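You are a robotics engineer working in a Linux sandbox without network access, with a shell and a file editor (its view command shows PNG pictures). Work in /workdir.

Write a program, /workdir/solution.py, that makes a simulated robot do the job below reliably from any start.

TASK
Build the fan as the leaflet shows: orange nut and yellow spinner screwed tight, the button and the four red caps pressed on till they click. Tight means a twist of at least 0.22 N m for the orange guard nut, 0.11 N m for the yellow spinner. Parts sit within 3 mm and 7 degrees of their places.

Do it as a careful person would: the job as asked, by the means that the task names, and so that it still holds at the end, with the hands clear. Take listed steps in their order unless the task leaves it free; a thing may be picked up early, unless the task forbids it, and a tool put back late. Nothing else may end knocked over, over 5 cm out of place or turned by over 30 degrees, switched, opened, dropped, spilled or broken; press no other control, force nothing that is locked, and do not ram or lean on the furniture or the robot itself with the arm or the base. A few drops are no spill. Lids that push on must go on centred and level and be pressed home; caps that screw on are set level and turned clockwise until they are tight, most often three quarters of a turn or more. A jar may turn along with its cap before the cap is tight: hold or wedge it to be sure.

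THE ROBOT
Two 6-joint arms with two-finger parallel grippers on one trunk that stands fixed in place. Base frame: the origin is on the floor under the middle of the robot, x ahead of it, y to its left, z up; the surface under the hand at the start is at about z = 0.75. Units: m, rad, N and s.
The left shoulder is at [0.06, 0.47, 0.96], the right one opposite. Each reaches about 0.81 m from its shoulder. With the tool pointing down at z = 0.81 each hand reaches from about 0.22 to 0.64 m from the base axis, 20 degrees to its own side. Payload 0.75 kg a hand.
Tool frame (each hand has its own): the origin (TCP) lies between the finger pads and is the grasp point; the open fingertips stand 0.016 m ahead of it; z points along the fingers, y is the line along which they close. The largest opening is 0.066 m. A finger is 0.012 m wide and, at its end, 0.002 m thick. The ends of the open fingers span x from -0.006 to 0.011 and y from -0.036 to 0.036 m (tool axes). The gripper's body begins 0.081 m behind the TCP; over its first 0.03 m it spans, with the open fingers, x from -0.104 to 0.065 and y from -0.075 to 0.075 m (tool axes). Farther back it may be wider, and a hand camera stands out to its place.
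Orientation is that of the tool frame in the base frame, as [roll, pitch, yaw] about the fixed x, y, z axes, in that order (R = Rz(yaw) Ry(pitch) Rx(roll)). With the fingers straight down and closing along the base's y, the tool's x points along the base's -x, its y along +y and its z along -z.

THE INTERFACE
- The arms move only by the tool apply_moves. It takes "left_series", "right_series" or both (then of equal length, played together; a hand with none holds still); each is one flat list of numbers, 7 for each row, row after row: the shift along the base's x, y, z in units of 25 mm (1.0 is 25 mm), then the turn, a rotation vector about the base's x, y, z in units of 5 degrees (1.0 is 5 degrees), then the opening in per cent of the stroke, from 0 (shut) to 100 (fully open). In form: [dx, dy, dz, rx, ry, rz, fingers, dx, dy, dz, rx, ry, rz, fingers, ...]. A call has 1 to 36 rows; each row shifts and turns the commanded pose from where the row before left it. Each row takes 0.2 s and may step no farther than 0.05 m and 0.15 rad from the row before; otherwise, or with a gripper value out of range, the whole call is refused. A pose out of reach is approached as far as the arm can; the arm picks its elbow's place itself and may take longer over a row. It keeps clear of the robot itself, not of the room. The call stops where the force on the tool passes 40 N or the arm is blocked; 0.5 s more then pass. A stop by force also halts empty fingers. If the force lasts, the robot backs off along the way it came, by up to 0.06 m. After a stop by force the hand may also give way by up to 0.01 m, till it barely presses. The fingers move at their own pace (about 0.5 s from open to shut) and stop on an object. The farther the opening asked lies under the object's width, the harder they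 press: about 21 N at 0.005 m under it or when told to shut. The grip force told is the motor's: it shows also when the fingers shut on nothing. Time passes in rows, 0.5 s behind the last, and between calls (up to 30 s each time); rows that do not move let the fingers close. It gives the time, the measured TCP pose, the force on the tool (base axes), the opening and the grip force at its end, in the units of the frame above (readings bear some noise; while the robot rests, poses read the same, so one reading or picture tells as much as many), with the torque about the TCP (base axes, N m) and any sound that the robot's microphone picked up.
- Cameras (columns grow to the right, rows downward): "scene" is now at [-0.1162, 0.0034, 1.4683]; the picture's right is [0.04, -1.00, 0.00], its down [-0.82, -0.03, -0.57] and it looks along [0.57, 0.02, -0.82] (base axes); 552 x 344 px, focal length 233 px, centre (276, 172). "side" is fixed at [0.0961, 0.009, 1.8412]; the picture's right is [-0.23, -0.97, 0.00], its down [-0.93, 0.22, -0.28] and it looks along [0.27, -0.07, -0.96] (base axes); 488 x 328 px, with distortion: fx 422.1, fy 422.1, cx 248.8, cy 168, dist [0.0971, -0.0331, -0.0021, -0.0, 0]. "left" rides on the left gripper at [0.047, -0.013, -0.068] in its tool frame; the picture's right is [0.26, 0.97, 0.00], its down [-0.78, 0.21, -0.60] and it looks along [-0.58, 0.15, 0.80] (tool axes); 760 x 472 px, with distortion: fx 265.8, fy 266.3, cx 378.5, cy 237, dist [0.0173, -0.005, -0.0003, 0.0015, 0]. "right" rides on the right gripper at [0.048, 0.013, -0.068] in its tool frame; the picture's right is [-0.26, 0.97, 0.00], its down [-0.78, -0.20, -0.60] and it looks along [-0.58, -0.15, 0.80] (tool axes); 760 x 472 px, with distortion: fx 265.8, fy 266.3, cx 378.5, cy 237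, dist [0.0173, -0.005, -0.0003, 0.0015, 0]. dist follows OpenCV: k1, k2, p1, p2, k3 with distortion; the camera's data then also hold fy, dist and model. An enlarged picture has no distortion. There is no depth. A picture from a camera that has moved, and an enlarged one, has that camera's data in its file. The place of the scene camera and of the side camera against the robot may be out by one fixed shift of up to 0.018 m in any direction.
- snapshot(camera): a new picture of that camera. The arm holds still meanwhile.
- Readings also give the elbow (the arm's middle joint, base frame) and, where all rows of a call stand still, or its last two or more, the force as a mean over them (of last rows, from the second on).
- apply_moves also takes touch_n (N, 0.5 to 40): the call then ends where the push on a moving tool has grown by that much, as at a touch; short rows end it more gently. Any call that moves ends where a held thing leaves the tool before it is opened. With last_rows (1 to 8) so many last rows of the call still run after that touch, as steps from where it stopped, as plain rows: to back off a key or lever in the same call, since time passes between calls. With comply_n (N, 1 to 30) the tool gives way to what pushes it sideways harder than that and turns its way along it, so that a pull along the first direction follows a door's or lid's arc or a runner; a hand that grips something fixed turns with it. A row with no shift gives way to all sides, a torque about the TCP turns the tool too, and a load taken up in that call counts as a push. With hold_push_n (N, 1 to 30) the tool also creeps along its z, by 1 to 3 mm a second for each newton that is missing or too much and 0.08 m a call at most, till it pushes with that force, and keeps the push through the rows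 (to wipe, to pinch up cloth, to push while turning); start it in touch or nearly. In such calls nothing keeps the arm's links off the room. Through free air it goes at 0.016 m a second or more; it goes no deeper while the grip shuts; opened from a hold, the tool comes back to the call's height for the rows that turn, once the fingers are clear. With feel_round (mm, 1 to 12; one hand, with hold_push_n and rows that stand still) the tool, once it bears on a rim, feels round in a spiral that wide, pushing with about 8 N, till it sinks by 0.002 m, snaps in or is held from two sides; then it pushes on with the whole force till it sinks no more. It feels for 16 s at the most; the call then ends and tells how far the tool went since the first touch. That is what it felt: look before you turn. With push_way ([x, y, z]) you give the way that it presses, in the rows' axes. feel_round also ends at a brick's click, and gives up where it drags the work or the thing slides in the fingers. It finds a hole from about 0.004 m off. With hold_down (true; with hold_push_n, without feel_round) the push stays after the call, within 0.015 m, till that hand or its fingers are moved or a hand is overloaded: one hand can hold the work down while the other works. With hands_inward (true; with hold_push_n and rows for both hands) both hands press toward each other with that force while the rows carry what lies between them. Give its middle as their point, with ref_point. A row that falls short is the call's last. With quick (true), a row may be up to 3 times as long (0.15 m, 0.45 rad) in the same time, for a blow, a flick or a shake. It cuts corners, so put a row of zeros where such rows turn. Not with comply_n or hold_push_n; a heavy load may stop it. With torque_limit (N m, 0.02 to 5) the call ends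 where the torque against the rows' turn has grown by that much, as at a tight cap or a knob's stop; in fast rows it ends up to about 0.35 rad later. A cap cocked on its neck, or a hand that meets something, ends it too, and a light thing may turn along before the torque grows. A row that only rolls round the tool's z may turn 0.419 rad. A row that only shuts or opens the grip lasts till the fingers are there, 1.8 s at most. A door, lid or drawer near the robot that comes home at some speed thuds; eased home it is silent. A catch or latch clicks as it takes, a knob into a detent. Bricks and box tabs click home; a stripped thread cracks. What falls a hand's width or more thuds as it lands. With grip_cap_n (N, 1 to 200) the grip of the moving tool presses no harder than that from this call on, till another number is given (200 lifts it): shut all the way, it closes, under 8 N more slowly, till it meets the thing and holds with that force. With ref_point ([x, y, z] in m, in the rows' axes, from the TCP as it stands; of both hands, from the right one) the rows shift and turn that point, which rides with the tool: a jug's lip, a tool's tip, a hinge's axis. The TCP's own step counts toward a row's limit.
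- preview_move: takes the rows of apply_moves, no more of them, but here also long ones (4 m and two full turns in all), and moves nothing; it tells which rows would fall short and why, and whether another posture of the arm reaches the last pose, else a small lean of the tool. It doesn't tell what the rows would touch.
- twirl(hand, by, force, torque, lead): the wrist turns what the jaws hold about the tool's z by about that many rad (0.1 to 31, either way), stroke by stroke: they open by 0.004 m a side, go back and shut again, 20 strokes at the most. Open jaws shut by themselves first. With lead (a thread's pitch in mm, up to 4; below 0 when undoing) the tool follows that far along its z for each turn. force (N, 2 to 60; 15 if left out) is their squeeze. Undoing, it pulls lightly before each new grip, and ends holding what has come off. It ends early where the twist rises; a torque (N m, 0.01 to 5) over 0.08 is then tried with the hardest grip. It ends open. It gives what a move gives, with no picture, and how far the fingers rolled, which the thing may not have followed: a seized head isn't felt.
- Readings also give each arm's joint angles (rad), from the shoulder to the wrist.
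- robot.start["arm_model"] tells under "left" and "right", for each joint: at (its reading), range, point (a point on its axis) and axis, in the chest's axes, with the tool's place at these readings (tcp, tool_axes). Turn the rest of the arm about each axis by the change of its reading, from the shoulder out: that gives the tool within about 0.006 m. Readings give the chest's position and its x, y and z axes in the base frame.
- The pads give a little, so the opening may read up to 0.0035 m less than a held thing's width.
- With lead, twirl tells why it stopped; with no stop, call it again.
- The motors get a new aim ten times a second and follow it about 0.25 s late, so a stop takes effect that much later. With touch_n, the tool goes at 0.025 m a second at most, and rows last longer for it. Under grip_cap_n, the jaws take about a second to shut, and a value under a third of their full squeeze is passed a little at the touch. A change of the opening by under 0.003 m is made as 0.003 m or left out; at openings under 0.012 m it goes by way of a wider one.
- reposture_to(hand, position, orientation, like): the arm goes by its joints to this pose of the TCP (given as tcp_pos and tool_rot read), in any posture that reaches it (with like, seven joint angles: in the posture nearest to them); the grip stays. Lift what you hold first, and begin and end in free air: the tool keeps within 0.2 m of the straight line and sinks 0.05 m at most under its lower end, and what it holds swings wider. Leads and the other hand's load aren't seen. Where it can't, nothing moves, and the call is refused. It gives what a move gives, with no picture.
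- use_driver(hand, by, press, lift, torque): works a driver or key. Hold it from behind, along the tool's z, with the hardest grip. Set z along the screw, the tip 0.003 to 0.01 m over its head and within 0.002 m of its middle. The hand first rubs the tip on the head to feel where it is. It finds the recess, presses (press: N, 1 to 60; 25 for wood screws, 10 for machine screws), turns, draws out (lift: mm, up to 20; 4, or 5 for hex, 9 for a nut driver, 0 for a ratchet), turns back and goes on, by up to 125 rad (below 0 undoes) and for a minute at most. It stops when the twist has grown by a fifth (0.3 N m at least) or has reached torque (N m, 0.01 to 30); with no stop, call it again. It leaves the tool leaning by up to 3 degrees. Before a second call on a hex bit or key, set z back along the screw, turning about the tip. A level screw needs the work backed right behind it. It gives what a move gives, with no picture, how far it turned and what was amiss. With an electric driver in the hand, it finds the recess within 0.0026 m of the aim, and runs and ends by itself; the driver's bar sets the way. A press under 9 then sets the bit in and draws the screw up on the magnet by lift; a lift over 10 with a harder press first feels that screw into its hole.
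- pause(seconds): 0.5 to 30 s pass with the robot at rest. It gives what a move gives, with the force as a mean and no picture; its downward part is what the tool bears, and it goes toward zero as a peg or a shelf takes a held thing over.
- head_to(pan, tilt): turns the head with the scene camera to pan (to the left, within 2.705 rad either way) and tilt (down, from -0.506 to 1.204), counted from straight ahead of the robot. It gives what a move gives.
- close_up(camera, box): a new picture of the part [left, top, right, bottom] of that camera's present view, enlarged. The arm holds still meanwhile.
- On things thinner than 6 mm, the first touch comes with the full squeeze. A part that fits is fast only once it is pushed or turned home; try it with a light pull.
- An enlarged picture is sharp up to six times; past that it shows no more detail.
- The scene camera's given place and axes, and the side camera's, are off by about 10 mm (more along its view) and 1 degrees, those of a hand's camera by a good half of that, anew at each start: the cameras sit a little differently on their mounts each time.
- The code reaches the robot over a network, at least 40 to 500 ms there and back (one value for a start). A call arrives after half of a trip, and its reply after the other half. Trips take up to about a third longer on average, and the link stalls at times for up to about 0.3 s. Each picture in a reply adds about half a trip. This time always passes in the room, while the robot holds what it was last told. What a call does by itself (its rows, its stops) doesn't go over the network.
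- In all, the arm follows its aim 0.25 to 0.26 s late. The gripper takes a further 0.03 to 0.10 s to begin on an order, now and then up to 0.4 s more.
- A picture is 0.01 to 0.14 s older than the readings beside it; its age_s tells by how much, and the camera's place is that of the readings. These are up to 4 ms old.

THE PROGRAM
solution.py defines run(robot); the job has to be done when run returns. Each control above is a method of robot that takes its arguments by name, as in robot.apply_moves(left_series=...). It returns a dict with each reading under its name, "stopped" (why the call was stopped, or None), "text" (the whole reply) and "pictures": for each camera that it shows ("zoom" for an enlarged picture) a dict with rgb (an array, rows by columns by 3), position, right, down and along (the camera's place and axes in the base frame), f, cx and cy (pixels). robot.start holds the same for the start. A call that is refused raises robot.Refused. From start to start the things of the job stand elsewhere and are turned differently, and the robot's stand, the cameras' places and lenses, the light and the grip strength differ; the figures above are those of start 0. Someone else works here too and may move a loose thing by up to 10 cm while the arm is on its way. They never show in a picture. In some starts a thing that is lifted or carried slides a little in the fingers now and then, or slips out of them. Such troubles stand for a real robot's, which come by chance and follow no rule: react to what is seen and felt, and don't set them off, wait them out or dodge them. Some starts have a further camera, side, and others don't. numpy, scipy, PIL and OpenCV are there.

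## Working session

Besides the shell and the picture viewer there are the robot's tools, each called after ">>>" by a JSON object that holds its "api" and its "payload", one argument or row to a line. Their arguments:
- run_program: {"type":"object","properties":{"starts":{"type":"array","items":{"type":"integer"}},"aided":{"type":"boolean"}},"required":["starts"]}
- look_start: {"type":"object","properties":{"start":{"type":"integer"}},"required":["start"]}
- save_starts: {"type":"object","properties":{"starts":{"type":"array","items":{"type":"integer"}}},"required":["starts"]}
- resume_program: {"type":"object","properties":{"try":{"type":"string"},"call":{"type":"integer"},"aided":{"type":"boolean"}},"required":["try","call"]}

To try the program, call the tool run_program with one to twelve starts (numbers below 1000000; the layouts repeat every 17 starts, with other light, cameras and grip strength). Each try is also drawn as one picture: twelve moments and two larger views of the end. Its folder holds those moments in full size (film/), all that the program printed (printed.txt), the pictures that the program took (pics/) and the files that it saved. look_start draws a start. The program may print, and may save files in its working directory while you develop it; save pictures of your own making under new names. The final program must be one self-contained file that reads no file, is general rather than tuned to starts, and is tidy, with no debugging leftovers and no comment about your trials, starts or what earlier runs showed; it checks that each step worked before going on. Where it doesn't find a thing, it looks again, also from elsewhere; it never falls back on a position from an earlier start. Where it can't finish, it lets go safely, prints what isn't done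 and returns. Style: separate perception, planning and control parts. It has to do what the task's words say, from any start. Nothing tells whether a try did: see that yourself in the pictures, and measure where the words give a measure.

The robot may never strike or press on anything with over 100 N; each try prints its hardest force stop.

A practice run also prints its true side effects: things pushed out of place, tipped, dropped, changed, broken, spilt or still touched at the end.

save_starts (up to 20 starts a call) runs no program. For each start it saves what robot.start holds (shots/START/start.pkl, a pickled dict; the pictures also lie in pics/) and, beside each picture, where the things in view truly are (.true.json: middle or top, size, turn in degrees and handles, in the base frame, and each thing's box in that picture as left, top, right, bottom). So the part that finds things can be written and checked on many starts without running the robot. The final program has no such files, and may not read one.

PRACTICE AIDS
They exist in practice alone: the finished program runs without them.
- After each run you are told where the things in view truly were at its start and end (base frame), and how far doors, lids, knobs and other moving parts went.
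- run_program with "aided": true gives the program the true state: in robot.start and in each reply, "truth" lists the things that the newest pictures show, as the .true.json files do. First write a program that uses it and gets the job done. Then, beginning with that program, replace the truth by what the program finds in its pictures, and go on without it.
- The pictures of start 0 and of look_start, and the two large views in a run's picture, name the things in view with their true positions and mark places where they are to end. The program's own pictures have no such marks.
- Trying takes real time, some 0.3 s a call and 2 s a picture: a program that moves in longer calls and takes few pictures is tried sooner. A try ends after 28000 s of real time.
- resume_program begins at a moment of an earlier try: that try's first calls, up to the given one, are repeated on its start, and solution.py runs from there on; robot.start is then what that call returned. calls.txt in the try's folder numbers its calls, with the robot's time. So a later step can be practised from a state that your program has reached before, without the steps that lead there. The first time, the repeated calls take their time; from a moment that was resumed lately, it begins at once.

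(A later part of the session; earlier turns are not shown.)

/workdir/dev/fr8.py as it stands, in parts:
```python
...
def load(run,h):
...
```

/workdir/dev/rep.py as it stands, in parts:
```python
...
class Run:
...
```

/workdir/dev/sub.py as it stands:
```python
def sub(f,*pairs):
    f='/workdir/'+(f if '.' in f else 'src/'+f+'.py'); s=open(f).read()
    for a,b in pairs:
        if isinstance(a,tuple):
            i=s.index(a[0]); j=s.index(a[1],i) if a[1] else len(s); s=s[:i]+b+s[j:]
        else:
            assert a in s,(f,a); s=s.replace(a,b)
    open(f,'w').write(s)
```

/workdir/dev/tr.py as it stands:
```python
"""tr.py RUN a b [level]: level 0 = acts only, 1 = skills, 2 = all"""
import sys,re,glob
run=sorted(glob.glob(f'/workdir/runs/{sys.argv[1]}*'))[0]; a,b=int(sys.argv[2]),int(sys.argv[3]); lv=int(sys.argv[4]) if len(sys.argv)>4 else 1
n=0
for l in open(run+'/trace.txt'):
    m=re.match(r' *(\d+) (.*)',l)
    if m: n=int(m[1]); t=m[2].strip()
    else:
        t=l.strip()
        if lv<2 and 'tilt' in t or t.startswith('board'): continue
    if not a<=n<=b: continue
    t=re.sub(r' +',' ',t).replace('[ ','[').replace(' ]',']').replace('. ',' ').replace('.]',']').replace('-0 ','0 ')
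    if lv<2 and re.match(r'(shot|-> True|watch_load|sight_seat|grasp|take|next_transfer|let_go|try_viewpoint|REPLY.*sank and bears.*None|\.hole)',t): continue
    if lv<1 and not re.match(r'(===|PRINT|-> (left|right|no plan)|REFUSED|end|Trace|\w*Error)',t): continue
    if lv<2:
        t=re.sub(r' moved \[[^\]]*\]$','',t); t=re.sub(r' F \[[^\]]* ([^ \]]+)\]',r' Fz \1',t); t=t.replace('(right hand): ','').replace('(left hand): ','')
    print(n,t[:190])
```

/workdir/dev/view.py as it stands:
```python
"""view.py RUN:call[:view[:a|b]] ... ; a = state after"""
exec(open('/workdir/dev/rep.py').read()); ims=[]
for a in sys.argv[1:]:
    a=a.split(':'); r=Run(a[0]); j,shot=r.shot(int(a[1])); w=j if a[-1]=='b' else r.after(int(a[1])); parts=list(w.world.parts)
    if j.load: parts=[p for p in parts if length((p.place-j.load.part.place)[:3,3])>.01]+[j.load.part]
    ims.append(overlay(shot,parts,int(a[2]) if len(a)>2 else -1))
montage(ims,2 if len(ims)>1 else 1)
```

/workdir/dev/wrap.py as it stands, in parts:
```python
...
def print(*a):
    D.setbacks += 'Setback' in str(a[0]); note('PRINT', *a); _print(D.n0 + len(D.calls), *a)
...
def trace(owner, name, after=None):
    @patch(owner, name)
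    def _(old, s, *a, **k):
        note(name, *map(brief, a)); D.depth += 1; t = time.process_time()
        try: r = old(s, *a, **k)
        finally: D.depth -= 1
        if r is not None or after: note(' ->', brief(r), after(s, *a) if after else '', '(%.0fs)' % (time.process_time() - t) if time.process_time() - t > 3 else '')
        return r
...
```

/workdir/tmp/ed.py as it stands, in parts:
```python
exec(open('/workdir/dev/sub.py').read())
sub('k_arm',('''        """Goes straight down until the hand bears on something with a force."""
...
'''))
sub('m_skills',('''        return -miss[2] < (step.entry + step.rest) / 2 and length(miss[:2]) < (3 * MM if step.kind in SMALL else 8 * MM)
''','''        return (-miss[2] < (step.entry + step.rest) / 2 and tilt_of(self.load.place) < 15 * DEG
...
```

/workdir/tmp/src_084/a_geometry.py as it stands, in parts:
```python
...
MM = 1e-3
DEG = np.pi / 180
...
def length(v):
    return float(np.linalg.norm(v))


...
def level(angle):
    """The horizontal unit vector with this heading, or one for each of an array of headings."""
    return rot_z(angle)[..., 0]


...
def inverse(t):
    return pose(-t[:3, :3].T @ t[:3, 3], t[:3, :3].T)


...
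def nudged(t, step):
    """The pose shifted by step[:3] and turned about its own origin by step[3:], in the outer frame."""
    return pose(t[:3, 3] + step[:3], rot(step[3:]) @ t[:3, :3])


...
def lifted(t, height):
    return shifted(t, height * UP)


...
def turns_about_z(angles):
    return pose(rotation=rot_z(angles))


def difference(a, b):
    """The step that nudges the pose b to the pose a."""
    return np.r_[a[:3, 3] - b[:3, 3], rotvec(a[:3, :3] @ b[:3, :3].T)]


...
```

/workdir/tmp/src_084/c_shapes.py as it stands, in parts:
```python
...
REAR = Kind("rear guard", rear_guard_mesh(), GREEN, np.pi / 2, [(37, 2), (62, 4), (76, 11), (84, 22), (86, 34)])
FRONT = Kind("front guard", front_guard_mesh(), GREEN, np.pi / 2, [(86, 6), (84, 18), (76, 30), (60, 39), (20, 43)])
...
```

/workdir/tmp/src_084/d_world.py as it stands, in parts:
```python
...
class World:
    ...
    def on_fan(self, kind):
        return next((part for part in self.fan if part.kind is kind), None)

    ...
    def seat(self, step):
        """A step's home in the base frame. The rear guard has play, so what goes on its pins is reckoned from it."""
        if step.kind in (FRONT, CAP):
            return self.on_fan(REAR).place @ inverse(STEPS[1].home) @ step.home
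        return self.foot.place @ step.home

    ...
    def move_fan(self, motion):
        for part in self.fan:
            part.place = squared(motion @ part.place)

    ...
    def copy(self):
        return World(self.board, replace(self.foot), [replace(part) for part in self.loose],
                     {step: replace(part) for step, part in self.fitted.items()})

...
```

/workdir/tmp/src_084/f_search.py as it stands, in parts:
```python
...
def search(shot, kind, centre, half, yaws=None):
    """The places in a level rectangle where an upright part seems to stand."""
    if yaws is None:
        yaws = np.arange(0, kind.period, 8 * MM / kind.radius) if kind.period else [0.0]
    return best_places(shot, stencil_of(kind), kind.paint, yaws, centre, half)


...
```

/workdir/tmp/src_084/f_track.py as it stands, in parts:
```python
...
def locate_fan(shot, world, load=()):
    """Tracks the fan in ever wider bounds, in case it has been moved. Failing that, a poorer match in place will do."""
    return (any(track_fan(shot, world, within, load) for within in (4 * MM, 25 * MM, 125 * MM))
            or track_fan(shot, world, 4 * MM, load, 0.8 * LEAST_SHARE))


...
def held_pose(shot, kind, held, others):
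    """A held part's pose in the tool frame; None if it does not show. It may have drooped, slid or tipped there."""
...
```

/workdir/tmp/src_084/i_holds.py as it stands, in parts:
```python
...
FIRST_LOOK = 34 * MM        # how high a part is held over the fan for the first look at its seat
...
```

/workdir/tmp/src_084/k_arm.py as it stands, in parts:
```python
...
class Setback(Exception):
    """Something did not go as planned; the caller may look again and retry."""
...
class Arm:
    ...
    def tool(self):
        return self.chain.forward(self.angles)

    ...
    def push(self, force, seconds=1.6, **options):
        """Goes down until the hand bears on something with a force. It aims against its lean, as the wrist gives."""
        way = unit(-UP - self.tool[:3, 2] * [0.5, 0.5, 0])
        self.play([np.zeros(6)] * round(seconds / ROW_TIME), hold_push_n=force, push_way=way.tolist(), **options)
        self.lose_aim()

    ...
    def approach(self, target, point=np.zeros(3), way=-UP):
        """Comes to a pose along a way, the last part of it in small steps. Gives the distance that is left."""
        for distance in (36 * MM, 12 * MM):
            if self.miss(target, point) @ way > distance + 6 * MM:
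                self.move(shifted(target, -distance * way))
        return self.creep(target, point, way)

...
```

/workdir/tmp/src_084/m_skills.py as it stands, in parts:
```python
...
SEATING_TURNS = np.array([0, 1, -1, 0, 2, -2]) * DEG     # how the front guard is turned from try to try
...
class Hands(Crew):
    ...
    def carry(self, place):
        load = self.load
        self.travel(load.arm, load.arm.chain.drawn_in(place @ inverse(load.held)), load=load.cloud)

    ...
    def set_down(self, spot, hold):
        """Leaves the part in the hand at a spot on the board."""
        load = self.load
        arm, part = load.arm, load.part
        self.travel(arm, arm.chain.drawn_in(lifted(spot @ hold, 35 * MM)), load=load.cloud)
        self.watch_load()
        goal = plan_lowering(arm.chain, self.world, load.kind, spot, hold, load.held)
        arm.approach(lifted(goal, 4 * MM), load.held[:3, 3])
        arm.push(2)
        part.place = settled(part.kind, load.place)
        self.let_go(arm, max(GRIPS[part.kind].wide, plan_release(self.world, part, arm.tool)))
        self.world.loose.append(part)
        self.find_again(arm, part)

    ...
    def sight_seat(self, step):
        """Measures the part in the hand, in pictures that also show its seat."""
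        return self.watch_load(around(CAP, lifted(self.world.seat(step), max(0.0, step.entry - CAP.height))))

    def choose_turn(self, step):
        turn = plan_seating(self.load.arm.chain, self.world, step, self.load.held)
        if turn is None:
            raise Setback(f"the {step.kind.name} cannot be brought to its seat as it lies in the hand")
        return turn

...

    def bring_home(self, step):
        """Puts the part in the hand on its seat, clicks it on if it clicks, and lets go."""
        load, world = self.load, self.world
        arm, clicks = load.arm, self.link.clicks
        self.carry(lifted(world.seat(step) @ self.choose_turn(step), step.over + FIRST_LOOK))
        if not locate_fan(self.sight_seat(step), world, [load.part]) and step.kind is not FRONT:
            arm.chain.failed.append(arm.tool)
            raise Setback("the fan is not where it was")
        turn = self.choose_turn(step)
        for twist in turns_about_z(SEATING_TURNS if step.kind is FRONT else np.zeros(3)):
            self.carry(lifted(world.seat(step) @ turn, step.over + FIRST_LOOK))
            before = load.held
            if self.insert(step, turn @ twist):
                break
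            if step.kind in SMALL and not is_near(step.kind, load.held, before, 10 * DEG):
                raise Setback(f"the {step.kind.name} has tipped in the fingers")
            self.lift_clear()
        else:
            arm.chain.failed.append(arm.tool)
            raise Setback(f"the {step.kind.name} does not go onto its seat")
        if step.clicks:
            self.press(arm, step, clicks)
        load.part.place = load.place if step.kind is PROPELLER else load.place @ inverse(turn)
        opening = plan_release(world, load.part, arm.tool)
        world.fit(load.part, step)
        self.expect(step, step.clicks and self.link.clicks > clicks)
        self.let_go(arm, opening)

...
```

```bash
cd /workdir && python dev/tr.py 085_start143 1 400 0 2>&1 | cut -c1-190 | head -70; python dev/tr.py 085_start143 150 200 1 2>&1 | cut -c1-170 | head -70; python dev/tr.py 085_start144 1 900 1 | grep "spinner" | tail -4 | cut -c1-170
```

```text
58 === act 0 cpu 12 wall 98
66 === act 1 cpu 15 wall 115
66 -> right cap [375.5 -301.5 758.6] tilt 88.1 yaw -95.6 err [-1.4 -0.5 0.9] tilt 90 tilt -58 cost 8.7 to [375 -250 759.7] (263s)
99 === act 2 cpu 280 wall 1200
99 -> right cap [470.7 -124.8 757.3] tilt 0.0 yaw -0.0 err [0.7 -2.8 0.3] tilt 0 tilt 0 cost 0.9 to [475 -230 757] (4s)
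129 === act 3 cpu 284 wall 1224
129 -> right button [467.1 -31.6 757.3] tilt 0.1 yaw 0.0 err [1.1 -2.6 -0.2] tilt 0 tilt 8 cost 0.8 to [415 -190 757]
157 === act 4 cpu 288 wall 1246
163 === act 5 cpu 290 wall 1254
163 -> right button [428.9 -170.2 775.9] tilt 170.6 yaw -85.2 err [0.2 -1.9 1.6] tilt 180 tilt 148 cost 18.6 to [408.1 -206 772.3]
166 PRINT Setback: the button is not where it was.
166 === act 6 cpu 293 wall 1260
171 -> right cap [407.8 -202.5 757.2] tilt 0.1 yaw -0.0 err [-0.2 -2.5 0.2] tilt 0 tilt 0 cost 1.8 to [415 -230 757] (5s)
206 === act 7 cpu 300 wall 1295
206 -> right spinner [378.5 -95.3 757.3] tilt 0.1 yaw 0.0 err [0.5 -2.3 -0.2] tilt 0 tilt 0 cost 3.7 to [375 -210 757] (5s)
236 === act 8 cpu 306 wall 1330
236 -> left foot [459.4 97.3 756.7] tilt 0.3 yaw -8.0 err [2.5 -1.4 -0.3] tilt 0 tilt 22 cost 0.9 to [408 -71.1 757] (3s)
276 === act 9 cpu 310 wall 1366
276 -> right button [431.4 -171.1 757.4] tilt 0.1 yaw -0.0 err [1.4 -3.1 -0.1] tilt 180 tilt -8 cost 0.2 step 0
280 PRINT Setback: the button is not where it was.
280 === act 10 cpu 311 wall 1374
285 -> right button [431.5 -171.1 757.3] tilt 0.1 yaw -0.0 err [1.5 -3 -0.2] tilt 180 tilt 15 cost 0.4 step 0
288 === act 11 cpu 314 wall 1387
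291 === act 12 cpu 315 wall 1393
291 -> right button [428.6 -170.2 776.4] tilt 171.2 yaw 149.3 err [-0.2 -1.8 2] tilt 180 tilt 142 cost 19.4 to [387 47.9 771.2]
294 PRINT Setback: the button is not where it was.
294 === act 13 cpu 317 wall 1399
299 -> right button [431.5 -171.1 757.3] tilt 0.1 yaw -0.0 err [1.5 -3 -0.2] tilt 180 tilt 15 cost 0.4 step 0
302 === act 14 cpu 319 wall 1408
308 === act 15 cpu 320 wall 1415
308 -> right button [428.7 -170.3 776.1] tilt 170.9 yaw -7.5 err [0 -1.9 1.7] tilt 180 tilt 148 cost 19.7 to [407.3 67.9 772.3]
311 PRINT Setback: the button is not where it was.
311 === act 16 cpu 322 wall 1420
316 -> right button [431.5 -171.1 757.3] tilt 0.1 yaw -0.0 err [1.5 -3.1 -0.2] tilt 180 tilt 15 cost 0.4 step 0
319 === act 17 cpu 325 wall 1432
325 === act 18 cpu 327 wall 1441
325 -> right button [429.1 -170.2 776.1] tilt 170.5 yaw -9.4 err [0.5 -1.8 1.7] tilt 180 tilt 148 cost 20.6 to [407.3 67.9 772.3]
328 PRINT Setback: the button is not where it was.
328 === act 19 cpu 329 wall 1446
333 -> right button [431.5 -171.1 757.3] tilt 0.1 yaw -0.0 err [1.5 -3.1 -0.2] tilt 180 tilt 15 cost 0.4 step 0
336 === act 20 cpu 331 wall 1455
342 === act 21 cpu 334 wall 1463
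342 -> right button [429.2 -170.2 775.6] tilt 170.6 yaw -4.8 err [0.5 -1.8 1.2] tilt 180 tilt 148 cost 21.0 to [368.1 86 772.3]
374 === act 22 cpu 337 wall 1495
374 -> left button [369.4 90.8 767.1] tilt 109.2 yaw -163.3 err [7.1 0.1 -3.7] tilt 90 tilt 142 cost 18.6 to [382.1 74.1 771.2]
379 === act 23 cpu 339 wall 1504
379 -> left button [363.5 86.7 767.4] tilt 88.9 yaw 27.7 err [1 -2.4 -0.4] tilt 90 tilt -42 cost 4.9 to [375 50 757.8]
150 creep left 12.8 miss [-1.2 -2.4 -12.8] turn [-0.7 0.4 0.1] Fz 15
151 push 2 {} moved [-0.9 -1.1 0.5 -0.4 0.3 0.3] Fz 5.2 []
157 .s 0.65/184 button [429.6 -171.8 761.8] tilt 0.5 yaw -0.0 err [-0.3 -3.7 4.3] tilt 180
157  0.03/8 button [419.8 -185.6 757.3] tilt 2.5 yaw 42.7 err [-10 -17.9 -0.2] tilt 180
157 === act 4 cpu 288 wall 1246
160 .s 0.63/187 button [429.6 -170 760.6] tilt 0.1 yaw 0.0 err [-0.4 -2 3.1] tilt 180
160  0.85/243 button [428.8 -170.3 776.1] tilt 171.0 yaw -85.1 err [0.1 -1.8 1.7] tilt 180
163 .s 0.61/192 button [429.8 -170 760] tilt 0.1 yaw -0.0 err [-0.2 -1.9 2.5] tilt 180
163  0.85/257 button [428.9 -170.2 775.9] tilt 170.6 yaw -86.4 err [0.2 -1.9 1.6] tilt 180
163 === act 5 cpu 290 wall 1254
163 -> right button [428.9 -170.2 775.9] tilt 170.6 yaw -85.2 err [0.2 -1.9 1.6] tilt 180 tilt 148 cost 18.6 to [408.1 -206 772.3]
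166 .s 0.15/61 button [426.1 -170.3 768.2] tilt 85.5 yaw 0.0 err [4.6 -2.2 2.9] tilt 180
166  0.21/57 button [433 -169.5 760.6] tilt 168.2 yaw -85.6 err [2.7 -3.2 -13.7] tilt 180
166 PRINT Setback: the button is not where it was.
166 recover
166 === act 6 cpu 293 wall 1260
166 survey
171  0.76/762 rear guard [553.4 407.6 757.3] tilt 0.1 yaw -0.3 err [3.3 -2.4 -0.3] tilt 0 yaw -90.0
171  0.95/649 propeller [422.7 263.2 757.1] tilt 0.2 yaw -2.2 err [2.7 -1.8 0.1] tilt 0
171  0.49/303 front guard [618.3 -243.6 757.3] tilt 3.9 yaw 52.6 err [-1.2 -3.7 1.3] tilt 4 yaw -127.0
171  0.92/153 nut [588.2 -44.4 756.3] tilt 1.0 yaw 0.1 err [2.3 -3.4 -0.6] tilt 0
171  0.97/101 spinner [378.6 -95.4 757.3] tilt 0.4 yaw -0.0 err [0.5 -2.3 -0.2] tilt 0
171  0.00/0 cap [345.9 -213.3 757.2] tilt 0.0 yaw 0.0 err [-31.1 34.7 0.2] tilt 0
171  1.00/39 cap [436.9 -267.9 757.2] tilt 0.2 yaw 0.0 err [-0.1 -2.9 0.2] tilt 0
171  1.00/40 cap [375.7 -250.4 758.4] tilt 0.6 yaw -90.9 err [-1.3 -2.4 1.4] tilt 0
171  1.00/38 cap [475.8 -229.8 758.8] tilt 0.3 yaw 1.2 err [-1.3 -2.8 1.8] tilt 0
171  0.89/337 foot [459.4 97.3 756.7] tilt 0.3 yaw -8.0 err [2.5 -1.4 -0.3] tilt 0
171 .s 1.00/39 cap [407.8 -202.5 757.2] tilt 0.1 yaw -0.0 err [-0.2 -2.5 0.2] tilt 0
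171 .s 1.00/62 button [431.4 -171.1 757.4] tilt 0.1 yaw -0.0 err [1.4 -3.1 -0.1] tilt 180
171 ->
171 -> right cap [407.8 -202.5 757.2] tilt 0.1 yaw -0.0 err [-0.2 -2.5 0.2] tilt 0 tilt 0 cost 1.8 to [415 -230 757] (5s)
174 .s 0.99/251 cap [407.1 -202 758.1] tilt 0.2 yaw 0.0 err [-1 -2 1.1] tilt 0
183 creep left -3.4 miss [1.5 0.7 3.4] turn [0.5 -0.3 -0.1] Fz 1.7
184 shut 14.5
188  0.92/238 cap [407.8 -202.8 804.4] tilt 2.0 yaw -0.0 err [0.1 -1.6 0.3] tilt 0
188 -> held [1.1 -0.1 19.5] [-1.7 -0.7 -57.3] o 14.5
188 set_down [415 -230 757] [3.1 1.8 23]
191  0.93/237 cap [418.3 -227.8 797.2] tilt 1.1 yaw -0.3 err [-0.6 -1.9 1.2] tilt 1
191 -> held [1.2 0 19] [-0.6 -0.4 -57.3] o 14.5
199 creep left -2.2 miss [1.3 0.3 2.2] turn [0.4 -0.4 -0.1] Fz 2
200 push 2 {} moved [0.3 0.2 -0.8 -0.1 0 0.1] Fz 4.3 []
553 centre_over right spinner [462.6 -114.2 923.7]
595 tighten right spinner 0.1242
613 height_on_seat spinner
615  0.76/201 spinner [464.1 -113.8 899.1] tilt 0.8 yaw 127.0 err [9.2 -0.9 -3.4] tilt 0
```

```bash
cd /workdir && cat > tmp/sd.py <<'E'
import re,glob,collections
vals=collections.defaultdict(list)
for d in sorted(glob.glob('/workdir/runs/0[678]*')):
    try: L=open(d+'/trace.txt').read().splitlines()
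    except: continue
    kind=None; on=False
    for l in L:
        m=re.search(r'take (left|right) (front guard|rear guard|propeller|nut|spinner|cap|button)',l)
        if m: kind=m[2]
        if 'set_down' in l: on=True
        elif on:
            m=re.search(r'^ *(\d+) +creep left +(-?[\d.]+).*F \[(.*)\]',l)
            if m:
                vals[kind].append((float(m[2]),d[-12:],m[1],m[3])); on=False
            elif '=== act' in l: on=False
for k,v in vals.items():
    v.sort(reverse=True); print(k,len(v),[(a,b,c,f.split()[-1]) for a,b,c,f in v[:6]])
E
python tmp/sd.py; grep -n "def plan_unloading" -A32 src/i_holds.py; grep -n "def plan_seating" -A22 src/i_holds.py;  grep -n "def plan_lowering" -A22 src/i_holds.py
```

```text
cap 165 [(0.8, '083_start129', '146', '2.8'), (0.8, '081_start101', '146', '2.4'), (0.8, '/065_start36', '128', '3.2'), (0.7, '085_start153', '188', '2.6'), (0.7, '/081_start98', '132', '2.8'), (0.7, '/081_start95', '148', '2.8')]
spinner 94 [(0.8, '/072_start79', '114', '1.9'), (0.7, '085_start144', '190', '3.'), (0.7, '085_start143', '229', '2.7'), (0.7, '/069_start67', '165', '2.8'), (0.7, '/065_start40', '124', '2.2'), (0.6, '/081_start96', '122', '3.8')]
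nut 70 [(0.8, '/072_start73', '227', '2.7'), (0.7, '081_start101', '240', '4.'), (0.7, '/069_start69', '153', '4.2'), (0.7, '/069_start67', '194', '3.4'), (0.6, '085_start144', '221', '3.3'), (0.6, '/065_start44', '189', '3.4')]
front guard 19 [(0.6, '/073_start86', '81', '2.3'), (0.3, '/072_start81', '651', '6.4'), (0.2, '083_start124', '189', '0.8'), (0.0, '/073_start90', '184', '0.4'), (-0.3, '085_start154', '126', '2.7'), (-0.4, '/060_start18', '84', '1.2')]
rear guard 8 [(0.1, '/072_start77', '229', '2.1'), (-0.5, '083_start127', '261', '1.7'), (-0.7, '/072_start77', '373', '5.6'), (-1.7, '/072_start77', '191', '0.9'), (-1.8, '/072_start77', '332', '1.8'), (-2.8, '/061_start18', '334', '1.1')]
button 12 [(12.8, '085_start143', '150', '15.'), (0.8, '/073_start93', '320', '3.8'), (0.8, '/063_start24', '154', '3.2'), (-0.0, '/073_start93', '292', '3.4'), (-0.2, '085_start143', '405', '3.3'), (-1.3, '/073_start92', '125', '2.2')]
propeller 5 [(0.8, '083_start124', '562', '2.'), (-0.6, '083_start126', '408', '2.'), (-1.3, '083_start130', '232', '1.4'), (-1.5, '083_start124', '654', '2.5'), (-4.4, '085_start143', '742', '4.3')]
290:def plan_unloading(chain, world, taken):
291-    """A spot for a part that was taken for a transfer which cannot be done."""
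292-    kind, obstacles = taken.part.kind, Obstacles(world)
293-    picks = np.where(np.abs(holds_of(kind)[1] - taken.hold).max((2, 3)) < 1e-6, 0, np.inf)
294-    spots, costs = free_spots(kind, world.board, world.cloud())
295-    costs += 3 * np.linalg.norm(spots - taken.part.place[:3, 3], axis=1)
296-    options = sorted(relay_options(chain, taken.side, taken.part, picks, spots, costs), key=lambda plan: plan.cost)
297-    return next((plan for plan in options if np.isfinite(
298-        plan.cost + obstacles.crowding(plan.spot @ plan.hold, GRIPS[kind].wide, chain))), NO_TRANSFER)
299-
300-
301-def plan_fetching(chains, world, part, station, keep_clear=()):
302-    """A relay for a part, or else for one that stands in the way of the hand that would take it."""
303-    plan = plan_relay(chains, world, part, station, keep_clear)
304-    if plan.part:
305-        return plan
306-    plan = plan_relay(chains, World(world.board, world.foot, [part], world.fitted), part, station, keep_clear)
307-    if not plan.part:
308-        return plan
309-    tool = part.place @ plan.hold
310-    hand = apply(tool, HAND_CLOUD)
311-    for other in sorted(world.without(part).loose, key=lambda other: length((other.place - part.place)[:3, 3])):
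312-        if Obstacles(World(world.board, other, []), walls=False).hand_room(tool, GRIPS[part.kind].wide) < 5 * MM:
313-            low = hand[hand[:, 2] < BOARD_TOP + other.kind.height]
314-            plan = plan_relay(chains, world, other, station, [low, *keep_clear])
315-            if plan.part:
316-                return plan
317-    return NO_TRANSFER
151:def plan_seating(chain, world, step, held):
152-    """The turn about its axis with which a part in the hand is best brought home; None if there is none."""
153-    turns = likenesses(step.kind) if step.kind in (REAR, FRONT) else turns_about_z(np.arange(72) * 5 * DEG)
154-    tools = world.seat(step) @ turns @ inverse(held)
155-    for height in (0.0, step.rest):
156-        costs = seat_costs(chain, step, lifted(tools, height), Obstacles(world))
157-        if np.isfinite(costs.min()):
158-            return turns[np.argmin(costs)]
159-    return None
160-
161-
162-def plan_release(world, part, tool):
163-    """How wide the fingers can open around a part without coming near to anything else."""
164-    grip, obstacles = GRIPS[part.kind], Obstacles(world)
165-    openings = np.linspace(min(FULL_OPENING, grip.width + 26 * MM), grip.loose, 7)
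166-    rooms = [min(obstacles.hand_room(tool, width), obstacles.floor_room(tool, width), 4 * MM) for width in openings]
167-    return openings[np.argmax(np.array(rooms) > max(rooms) - 0.5 * MM)]
168-
169-
170-def plan_push(chains, world, step):
171-    """How the shut fingertips are best set on the top of a part at its home."""
172-    obstacles, plans = Obstacles(world.before(step, world.foot.place)), []
173-    tips = np.r_[PAD[:2], FINGER_SECTIONS[-1, 0]]
200:def plan_lowering(chain, world, kind, spot, hold, held):
201-    """The tool's pose for setting down a part that lies in the hand otherwise than the planned hold has it."""
202-    planned, obstacles = spot @ hold, Obstacles(world)
203-    righting = rotvec(rot_between((planned @ held)[:3, 2], spot[:3, 2]))
204-    for share in (1.0, 0.5, 0.0):
205-        tool = nudged(planned, np.r_[0, 0, 0, share * righting])
206-        points = apply(tool @ held, kind.mesh.points)
207-        tool = shifted(tool, np.r_[(spot - tool @ held)[:2, 3], (world.floor(points) - points[:, 2]).max()])
208-        if np.isfinite(chain.strain(tool) + obstacles.crowding(tool, GRIPS[kind].wide, chain)):
209-            break
210-    return tool
211-
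212-
213-def resting_pose(kind, tilt):
214-    """How a part that is held with a tilt is set down: upright or on its side, or at a lean that it drops back from."""
215-    lying = abs(tilt) > 70 * DEG
216-    rotation = rot_y(np.sign(tilt) * max(lying * np.pi / 2, abs(tilt) - STEEPEST))
217-    middle, lowest = rotation[0, 2] * kind.height / 2, (kind.mesh.points @ rotation[2]).min()
218-    return pose([-middle * lying, 0, -lowest], rotation)
219-
220-
221-def free_spots(kind, board, taken):
222-    """Places on the board where a part can stand clear of these points, and what their nearness costs."""
```

```bash
cd /workdir && cat > tmp/ff.py <<'E'
exec(open('/workdir/dev/rep.py').read())
import re
from multiprocessing import Pool
def one(name):
    r=Run(name); out=[]
    L=open(r.dir+'/trace.txt').read().splitlines()
    for i,l in enumerate(L):
        if 'bring_home front guard' in l:
            call=next((int(x.split()[0]) for x in L[i:i+8] if ' shot ' in x),None)
            if call is None: continue
            j,shot=r.shot(call)
            w=j.world; load=j.load
            if load is None: continue
            held=held_pose(shot,load.kind,load.held,w.parts)
            if held is None: continue
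            load.part.place=shot.tool@held
            ref=w.copy(); ok=locate_fan(shot,ref,[load.part]); s='%s %d base %s'%(name,call,ok)
            rng=np.random.default_rng(call)
            for d,a in ((3,2),(6,4),(8,-8),(14,13),(20,-15)):
                w2=ref.copy(); an=rng.uniform(0,6.28); p=w2.on_fan(REAR).place
                w2.move_fan(nudged(p,np.r_[d*MM*level(an),0,0,a*DEG])@inverse(p))
                ok=locate_fan(shot,w2,[load.part]); e=difference(w2.on_fan(REAR).place,ref.on_fan(REAR).place)
                s+=' | %s %.1f %.1f'%('T' if ok else 'F',length(e[:2])/MM,e[5]/DEG)
            out.append(s); break
    return out
names=[os.path.basename(d) for d in sorted(glob.glob('/workdir/runs/08[35]_*'))]
with Pool(6) as p:
    for o in p.imap(one,names):
        for s in o: print(s,flush=True)
E
nproc; timeout 560 python tmp/ff.py 2>&1 | tail -30
```

```text
2
083_start119 486 base True | T 0.1 -0.1 | T 0.1 0.0 | T 0.0 -0.0 | T 0.1 0.1 | T 0.0 0.0
083_start120 564 base True | T 1.3 1.1 | T 2.7 3.7 | T 0.0 -0.0 | T 0.6 -1.9 | T 0.0 -0.0
083_start121 760 base True | T 0.1 -0.3 | T 0.0 -0.0 | T 0.0 -0.0 | T 0.0 -0.0 | T 0.0 -0.0
083_start122 600 base True | T 0.1 1.8 | T 0.9 0.4 | T 0.0 -0.1 | T 0.0 0.1 | T 0.0 0.1
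083_start123 599 base True | T 0.1 0.2 | T 0.1 -0.0 | T 0.1 -0.0 | T 0.1 -0.0 | T 0.1 -0.0
083_start124 855 base True | T 0.1 -0.1 | T 0.1 0.0 | T 0.1 0.0 | T 0.1 0.0 | T 0.1 0.0
083_start125 523 base True | T 0.0 0.0 | T 0.4 -1.0 | T 0.0 0.2 | T 0.0 0.2 | T 0.0 0.2
083_start126 597 base True | T 0.5 0.4 | T 0.7 0.3 | T 0.1 0.0 | T 0.1 0.0 | T 0.1 0.0
083_start127 619 base True | T 0.0 0.1 | T 0.0 0.0 | T 0.0 -0.0 | T 0.0 0.0 | T 0.0 0.0
083_start128 516 base True | T 0.1 0.2 | F 6.0 4.0 | F 8.0 -8.0 | T 0.0 -0.0 | T 0.0 -0.0
083_start129 648 base True | T 0.1 0.2 | T 0.0 0.0 | T 0.0 0.0 | T 0.0 0.0 | T 0.0 0.0
083_start130 630 base True | T 0.1 0.2 | T 0.1 1.2 | T 1.8 -0.9 | T 0.1 1.2 | T 0.1 1.2
085_start143 1028 base True | T 0.1 1.2 | T 0.0 0.1 | T 0.0 0.1 | T 0.0 0.0 | T 0.0 0.0
085_start144 629 base True | T 0.0 0.1 | T 0.1 0.0 | T 0.0 -0.0 | T 0.0 -0.0 | T 0.0 -0.0
085_start145 533 base True | T 0.1 0.8 | T 2.4 -0.4 | F 8.0 -8.0 | T 0.0 -0.0 | F 20.0 -15.0
085_start146 771 base True | T 0.0 0.1 | T 0.0 -0.0 | T 0.0 -0.0 | T 0.0 -0.0 | T 0.0 -0.0
085_start147 665 base True | T 0.0 0.0 | T 0.0 -0.0 | T 0.0 -0.0 | T 0.0 -0.0 | T 0.0 -0.0
085_start148 595 base True | T 0.1 0.2 | T 0.8 0.2 | T 3.6 -0.2 | T 0.0 -0.0 | T 0.0 -0.0
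085_start149 617 base True | T 0.1 0.2 | T 0.0 -0.0 | T 0.0 0.0 | T 0.1 0.0 | T 0.0 0.0
085_start150 497 base True | T 0.1 -0.0 | T 0.1 -0.2 | T 0.0 -0.0 | T 0.0 -0.0 | T 0.0 -0.0
085_start151 490 base True | T 0.0 -0.0 | T 0.0 0.1 | T 0.0 0.1 | T 0.0 0.0 | T 0.0 -0.0
085_start152 602 base True | T 0.0 -0.1 | T 0.0 0.1 | T 0.0 -0.0 | T 0.0 -0.0 | T 0.0 0.0
085_start153 576 base True | T 0.0 0.0 | T 0.1 -0.0 | T 0.1 -0.0 | T 0.1 -0.0 | T 0.1 -0.0
085_start154 567 base True | T 0.0 -0.1 | T 0.1 -0.1 | T 0.0 -0.0 | T 0.0 -0.0 | T 0.0 -0.0
```

```bash
cd /workdir && cat > tmp/e.py <<'E'
exec(open('/workdir/dev/sub.py').read())
sub('m_skills',
('''        arm.approach(lifted(goal, 4 * MM), load.held[:3, 3])
        arm.push(2)
''','''        if arm.approach(lifted(goal, 4 * MM), load.held[:3, 3]) > 4 * MM:
            arm.chain.failed.append(arm.tool)
            raise Setback(f"something is in the way under the {load.kind.name}")
        arm.push(2)
'''),
('''    def bring_home(self, step):
        """Puts the part in the hand on its seat, clicks it on if it clicks, and lets go."""
        load, world = self.load, self.world
        arm, clicks = load.arm, self.link.clicks
        self.carry(lifted(world.seat(step) @ self.choose_turn(step), step.over + FIRST_LOOK))
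        if not locate_fan(self.sight_seat(step), world, [load.part]) and step.kind is not FRONT:
            arm.chain.failed.append(arm.tool)
            raise Setback("the fan is not where it was")
        turn = self.choose_turn(step)
        for twist in turns_about_z(SEATING_TURNS if step.kind is FRONT else np.zeros(3)):
            self.carry(lifted(world.seat(step) @ turn, step.over + FIRST_LOOK))
            before = load.held
''','''    def line_up(self, step, first):
        """Carries the part in the hand over its seat, wherever the fan now stands. Gives the turn to put it on with."""
        load, world = self.load, self.world
        self.carry(lifted(world.seat(step) @ self.choose_turn(step), step.over + FIRST_LOOK))
        may_be_hidden = first and step.kind is FRONT
        if not locate_fan(self.sight_seat(step), world, [load.part]) and not may_be_hidden:
            load.arm.chain.failed.append(load.arm.tool)
            raise Setback("the fan is not where it was")
        turn = self.choose_turn(step)
        self.carry(lifted(world.seat(step) @ turn, step.over + FIRST_LOOK))
        return turn

    def bring_home(self, step):
        """Puts the part in the hand on its seat, clicks it on if it clicks, and lets go."""
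        load, world = self.load, self.world
        arm, clicks = load.arm, self.link.clicks
        for tries, twist in enumerate(turns_about_z(SEATING_TURNS if step.kind is FRONT else np.zeros(3))):
            turn = self.line_up(step, first=not tries)
            before = load.held
'''))
E
python tmp/e.py && python dev/lint.py; python dev/tr.py 085_start143 163 166 2 | cut -c1-200; python dev/view.py 085_start143:163 085_start143:166 085_start143:280 085_start143:294
```

```text
unused def run
163 shot 39 right 2
163 .s 0.61/192 button [429.8 -170 760] tilt 0.1 yaw -0.0 err [-0.2 -1.9 2.5] tilt 180
163  0.85/257 button [428.9 -170.2 775.9] tilt 170.6 yaw -86.4 err [0.2 -1.9 1.6] tilt 180 moved [0 0.1 -0.2 -1.2 -0.8 -1.4]
163 .hole 1.25
163 === act 5 cpu 290 wall 1254
163 next_transfer
163 -> right button [428.9 -170.2 775.9] tilt 170.6 yaw -85.2 err [0.2 -1.9 1.6] tilt 180 tilt 148 cost 18.6 to [408.1 -206 772.3]
163 take right button [428.9 -170.2 775.9] tilt 170.6 yaw -85.2 err [0.2 -1.9 1.6] tilt 180 tilt 148 cost 18.6 to [408.1 -206 772.3]
163 grasp right button [428.9 -170.2 775.9] tilt 170.6 yaw -85.2 err [0.2 -1.9 1.6] tilt 180 tilt 148 cost 18.6 to [408.1 -206 772.3]
166 shot 40 right 2
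166 .s 0.15/61 button [426.1 -170.3 768.2] tilt 85.5 yaw 0.0 err [4.6 -2.2 2.9] tilt 180
166  0.21/57 button [433 -169.5 760.6] tilt 168.2 yaw -85.6 err [2.7 -3.2 -13.7] tilt 180 moved [4.1 0.7 -15.3 -13.6 10.6 -1.4]
166 PRINT Setback: the button is not where it was.
166 recover
166 === act 6 cpu 293 wall 1260
166 survey
```

View /workdir/tmp/m.png

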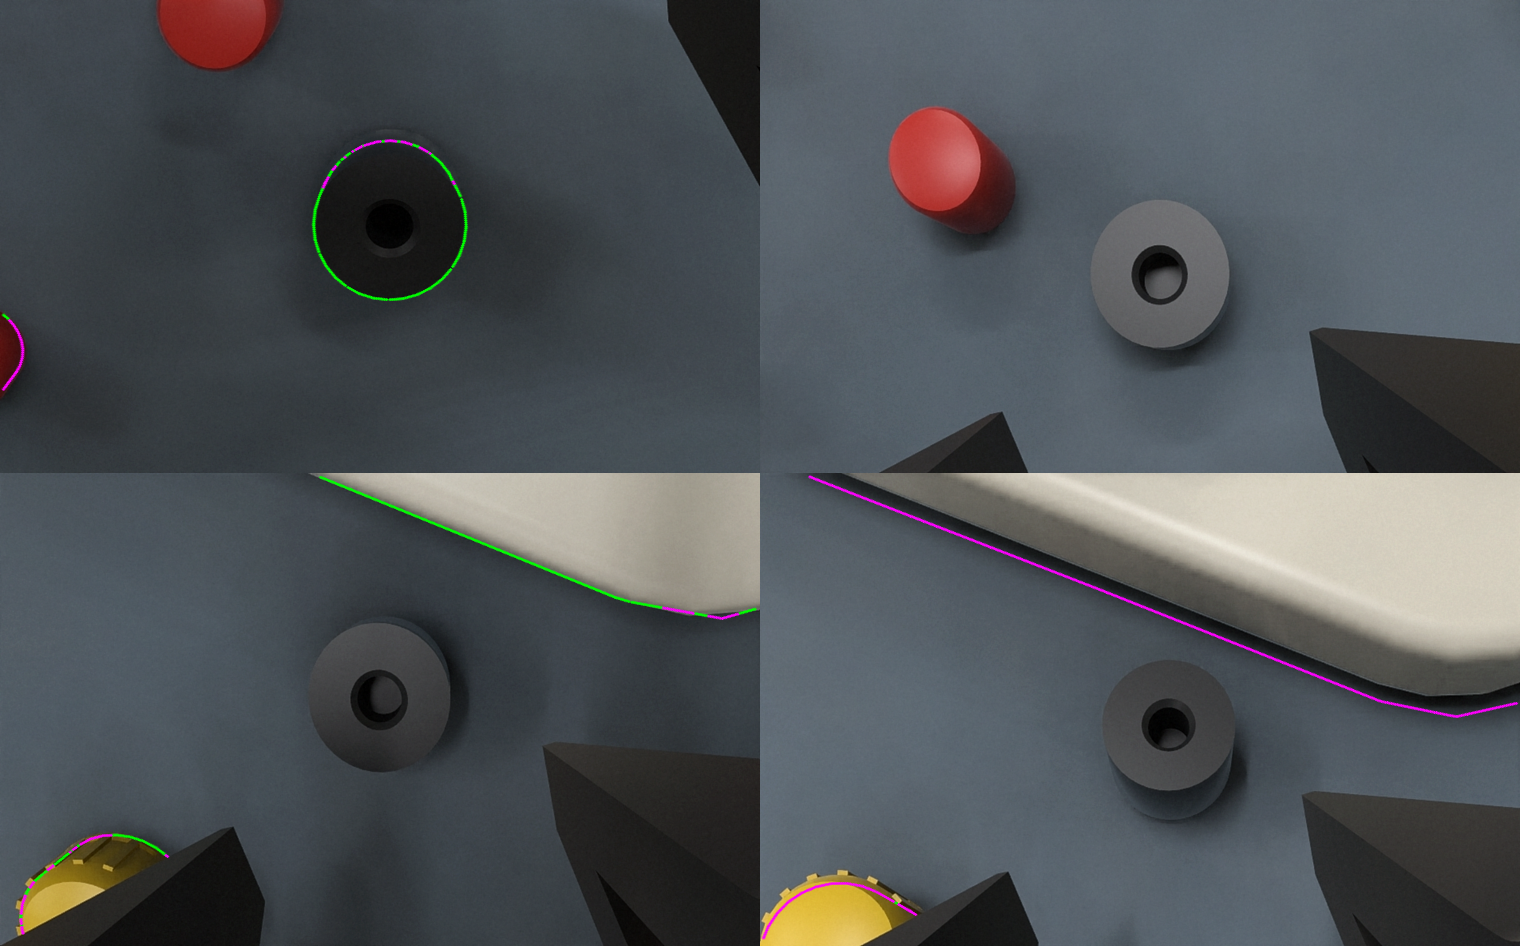

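```bash
cd /workdir && cat src/e_vision.py
```

```text
# ======================================================================================
# Perception: pictures, paints and the fitting of shapes to edges
# ======================================================================================

MAT_COLOUR = np.array([85.0, 95.0, 103.0])
RIBBED = (ORANGE, YELLOW)       # the paints of the parts that have fine ribs, which their shapes leave out


class View:
    """A picture as a pinhole camera took it. Camera axes: x right, y down, z along the view."""

    def __init__(self, picture, gains=1.0):
        self.f, self.centre = picture["f"], np.array([picture["cx"], picture["cy"]]) - 0.5
        rgb = picture["rgb"]
        if "dist" in picture:
            lens = np.array([[self.f, 0, self.centre[0]], [0, picture["fy"], self.centre[1]], [0, 0, 1]])
            pinhole = lens.copy()
            pinhole[1, 1] = self.f
            maps = cv2.initUndistortRectifyMap(lens, np.asarray(picture["dist"], float), None, pinhole,
                                               rgb.shape[1::-1], cv2.CV_32F)
            rgb = cv2.remap(rgb, *maps, cv2.INTER_CUBIC, borderMode=cv2.BORDER_REPLICATE)
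        self.rgb = (rgb * gains).astype(np.float32)
        self.size = np.array(rgb.shape[1::-1])
        axes = np.stack([picture["right"], picture["down"], picture["along"]], 1)
        self.told = pose(picture["position"], Rotation.from_matrix(axes).as_matrix())

    def project(self, points):
        return points[..., :2] / np.maximum(points[..., 2:], 1e-4) * self.f + self.centre

    def rays(self, pixels):
        flat = (np.asarray(pixels, float) - self.centre) / self.f
        return np.concatenate([flat, np.ones_like(flat[..., :1])], -1)

    def inside(self, pixels, margin=0):
        return ((pixels >= margin) & (pixels <= self.size - 1 - margin)).all(-1)

    def box_around(self, points):
        """The box, shaped like the picture, that holds these points; no smaller than is worth enlarging."""
        pixels = self.project(points)
        low, high = pixels.min(0), pixels.max(0)
        half = np.clip(((high - low) / self.size).max(), 1 / 6, 0.99) * self.size / 2
        middle = np.clip((low + high) / 2, half, self.size - half)
        return [int(x) for x in (*(middle - half), *(middle + half))]

    def colours(self, pixels):
        """The colours at a two-dimensional array of pixels."""
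        return cv2.remap(self.rgb, pixels.astype(np.float32), None, cv2.INTER_LINEAR,
                         borderMode=cv2.BORDER_REPLICATE)


def likeness(rgb, paint):
    """How much white-balanced colours look like a paint, from 0 to 1."""
    logs = np.log(rgb + 10)
    u, v = logs[..., 0] - logs[..., 1], logs[..., 2] - logs[..., 1]
    if paint == GREEN:
        score = np.minimum((-u - 0.08) / 0.35, (0.04 - v) / 0.2)
    elif paint == BLUE:
        score = np.minimum((-u - 0.18) / 0.3, (v + 0.08) / 0.12)
    elif paint == RED:
        score = np.minimum((u - 0.28) / 0.4, (v + 0.6) / 0.25)
    elif paint == ORANGE:
        score = np.minimum((u - 0.3) / 0.17, (-v - 0.35) / 0.3)
    elif paint == YELLOW:
        score = np.minimum((-v - 0.45) / 0.35, (0.48 - u) / 0.12)
    elif paint == WOOD:
        score = np.minimum((u - 0.08) / 0.12, (-v - 0.15) / 0.15)
    elif paint == CREAM:
        light = rgb.mean(-1)
        score = np.maximum((light - 110) / 60, np.minimum((u - v + 0.1) / 0.18, (light - 40) / 30))
        score = np.minimum(score, (0.36 - np.hypot(u - 0.03, v + 0.05)) / 0.12)
    else:
        score = np.minimum((92 - rgb.max(-1)) / 45, (0.45 - np.hypot(u, v)) / 0.2)
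    return np.clip(score, 0, 1)


def first_hits(rays, bodies):
    """The depth and paint of what each ray meets first among (mesh, pose in the camera) bodies."""
    depth, paint = np.full(len(rays), np.inf), np.full(len(rays), BACKDROP)
    rays32 = rays.astype(np.float32)
    for mesh, place in bodies:
        eye = inverse(place)[:3, 3]
        facing = np.flatnonzero(np.sum((eye - mesh.centres) * mesh.normals, 1) > 0)
        quads = apply(place, mesh.points)[mesh.faces[facing]]
        walls = unit(np.cross(quads, np.roll(quads, -1, 1))).astype(np.float32)
        within = rays32 @ walls[:, 0].T <= 1e-6
        for k in (1, 2, 3):
            within &= rays32 @ walls[:, k].T <= 1e-6
        r, q = np.nonzero(within)
        normals = mesh.normals[facing[q]] @ place[:3, :3].T
        reach = np.sum(normals * quads[q, 0], 1) / np.minimum(np.sum(normals * rays[r], 1), -1e-9)
        reach[reach <= 0] = np.inf
        np.minimum.at(depth, r, reach)
        nearest = np.isfinite(reach) & (reach == depth[r])
        paint[r[nearest]] = mesh.paints[facing[q[nearest]]]
    return depth, paint


@dataclass
class Outline:
    """Points on the visible paint borders of a shape in one view."""
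    view: View
    edges: np.ndarray       # the mesh edge of each point, running with the shape on its left
    along: np.ndarray       # where on that edge, from 0 to 1
    inner: np.ndarray       # the paint on the shape's side
    outer: np.ndarray       # the paint beyond

    def locate(self, mesh, place):
        """The points in the camera frame, their pixels and the outward normals in the picture."""
        start, end = (apply(place, mesh.points[self.edges[:, k]]) for k in (0, 1))
        points = start + self.along[:, None] * (end - start)
        pixels = self.view.project(points)
        way = unit(self.view.project(points + 1e-4 * unit(end - start)) - pixels)
        return points, pixels, np.stack([-way[:, 1], way[:, 0]], 1)

    def only(self, keep):
        return Outline(self.view, self.edges[keep], self.along[keep], self.inner[keep], self.outer[keep])


def outline_of(view, mesh, place, others=(), most=500, gap=2.0):
    """Samples the borders of a shape that should show in a view, given the other bodies there."""
    eye = inverse(place)[:3, 3]
    facing = np.sum((eye - mesh.centres) * mesh.normals, 1) > 0
    edges = np.vstack([mesh.edges, mesh.edges[:, [1, 0, 3, 2]]])
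    left, right = mesh.paints[edges[:, 2]], mesh.paints[edges[:, 3]]
    edges = edges[facing[edges[:, 2]] & (left != HIDDEN) & (~facing[edges[:, 3]] | (left < right))]
    ends = apply(place, mesh.points)[edges[:, :2]]
    pixels = view.project(ends)
    near = (ends[..., 2].min(1) > 0.01) & (pixels.max(1) > 0).all(1) & (pixels.min(1) < view.size).all(1)
    edges, spans = edges[near], np.linalg.norm(pixels[near, 1] - pixels[near, 0], axis=1)
    total = np.r_[0, np.cumsum(spans)]
    marks = np.arange(0.5, total[-1], max(2.0, total[-1] / most))
    which = np.searchsorted(total, marks, side="right") - 1
    inner = mesh.paints[edges[which, 2]]
    outline = Outline(view, edges[which], (marks - total[which]) / spans[which], inner, inner)
    points, pixels, normals = outline.locate(mesh, place)
    probes = np.vstack([pixels - 0.3 * normals, pixels + gap * normals])
    depth, paint = (a.reshape(2, -1) for a in first_hits(view.rays(probes), [(mesh, place), *others]))
    outline.outer = paint[1]
    clear = (depth[1] > points[:, 2] - 2 * MM) & (paint[0] == inner)
    clear &= ~(np.isin(inner, (STEEL, CREAM)) & np.isin(paint[1], (STEEL, CREAM)))
    clear &= ~((inner == STEEL) & (paint[1] == BACKDROP))
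    return outline.only(clear & (paint[1] != inner) & (paint[1] < FINGER) & view.inside(pixels, 3))


def find_edges(outline, pixels, normals, reach):
    """Searches across an outline; gives each edge's offset in pixels and how clear it is."""
    steps = np.arange(-reach - 5, reach + 6)
    line = pixels[:, None] + steps[None, :, None] * normals[:, None]
    side = (normals[:, ::-1] * [1, -1])[:, None]
    rgb = sum(outline.view.colours(line + k * side) for k in (-1.2, 0, 1.2)) / 3
    belongs = np.zeros(rgb.shape[:2])
    for inner, outer in set(zip(outline.inner, outline.outer)):
        rows = (outline.inner == inner) & (outline.outer == outer)
        if inner in (DARK, FINGER) and outer in (BACKDROP, CREAM):
            belongs[rows] = -np.log(rgb[rows].max(-1) + 10) / 0.5
        elif inner in (CREAM, STEEL) and outer != BACKDROP:
            belongs[rows] = 1 - likeness(rgb[rows], outer)
        else:
            belongs[rows] = likeness(rgb[rows], inner)
    mean = (belongs[:, :-1] + belongs[:, 1:]) / 2
    fall = np.minimum(mean[:, 2:-7] - mean[:, 7:-2], 1) * outline.view.inside(line[:, 5:-5], 3)
    change = np.linalg.norm(rgb[:, 2:] - rgb[:, :-2], axis=2)
    near = steps[5:-5] / (reach + 1)
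    best = np.argmax(fall * (1 - 0.5 * near ** 2) * np.sqrt(change[:, 4:-4]), 1)
    rows = np.arange(len(best))[:, None]
    window = best[:, None] + 5 + np.arange(-3, 4)
    contrast = rgb[rows[:, 0], window[:, -1]] - rgb[rows[:, 0], window[:, 0]]
    slope = np.einsum("nkc,nc->nk", rgb[rows, window + 1] - rgb[rows, window - 1], unit(contrast))
    slope = np.maximum(slope - 0.3 * slope.max(1, keepdims=True), 0) + 1e-6
    offset = np.sum(slope * steps[window], 1) / slope.sum(1)
    return offset, np.clip((fall[rows[:, 0], best] - 0.2) / 0.4, 0, 1)


@dataclass
class Fit:
    """A shape's pose, and how well the pictures bear it out."""
    place: np.ndarray
    cover: np.ndarray       # the covariance of a step that nudges the pose
    share: float            # the share of the expected outline that was found in place
    count: int              # the number of outline points found in place

    def moved(self, frame):
        """The same fit in another frame, given the pose of its present frame in that one."""
        turn = np.kron(np.eye(2), frame[:3, :3])
        return Fit(frame @ self.place, turn @ self.cover @ turn.T, self.share, self.count)


def spread(shift, turn, axes=np.eye(3)):
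    """A pose covariance from the standard deviations along and about axes, one for each or one for all."""
    roots = np.kron(np.eye(2), axes) * np.r_[np.ones(3) * shift, np.ones(3) * turn]
    return roots @ roots.T


def edge_terms(outline, mesh, place, targets):
    """How far an outline lies from its edges, the slope of that, and its noise, all in pixels."""
    points, pixels, normals = outline.locate(mesh, place)
    scale = outline.view.f / points[:, 2]
    way = np.c_[normals, -np.sum(normals * points[:, :2], 1) / points[:, 2]] * scale[:, None]
    slope = np.c_[way, np.cross(points - place[:3, 3], way)]
    roughness = np.where(np.isin(outline.inner, RIBBED), 0.2 * MM, 0.07 * MM)
    return np.sum((targets - pixels) * normals, 1), slope, np.hypot(0.35, roughness * scale)


def fit_shape(views, mesh, guess, cover, others=(), reach=4 * MM, start=None):
    """Fits a shape to the edges in views taken from one place; the guess and its covariance are the prior.

    A seventh unknown lets all edges lie a little outside or inside the outline, so that size says little of range.
    """
    prior, place = np.eye(7), guess if start is None else start
    prior[:6, :6] = np.linalg.inv(cover)
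    normal, swell, share, count = prior, 0.0, 0.0, 0
    reaches = [reach, reach] + [reach / 2 ** k for k in range(1, 6) if reach / 2 ** k > 0.6 * MM] + [0.6 * MM] * 2
    for reach in reaches:
        found = []
        for view in views:
            outline = outline_of(view, mesh, place, others)
            if len(outline.edges) > 5:
                points, pixels, normals = outline.locate(mesh, place)
                span = int(np.clip(reach * view.f / np.median(points[:, 2]), 2, 70))
                offset, clear = find_edges(outline, pixels, normals, span)
                found.append((outline, pixels + offset[:, None] * normals, clear, np.full(len(clear), span)))
        if not found:
            return Fit(place, cover, 0.0, 0)
        clear, spans = (np.concatenate([f[k] for f in found]) for k in (2, 3))
        for narrowing in (1.0, 0.6, 0.35, 0.2, 0.2):
            terms = [edge_terms(outline, mesh, place, targets) for outline, targets, _, _ in found]
            miss, slope, noise = (np.concatenate(t) for t in zip(*terms))
            miss, slope = miss - swell * noise, np.c_[slope, noise]
            width = np.maximum(1.5 * noise, spans * narrowing * 0.5)
            weight = clear / (1 + (miss / width) ** 2) ** 2 / noise ** 2 * min(1, 120 / len(miss))
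            normal = slope.T @ (slope * weight[:, None]) + prior
            step = np.linalg.solve(normal, slope.T @ (weight * miss) + prior @ np.r_[difference(guess, place), -swell])
            place, swell = nudged(place, step[:6]), swell + step[6]
        good = (clear > 0.3) & (np.abs(miss) < 3 * noise)
        share, count = float(good.mean()), int(good.sum())
    return Fit(place, np.linalg.inv(normal)[:6, :6], share, count)
```

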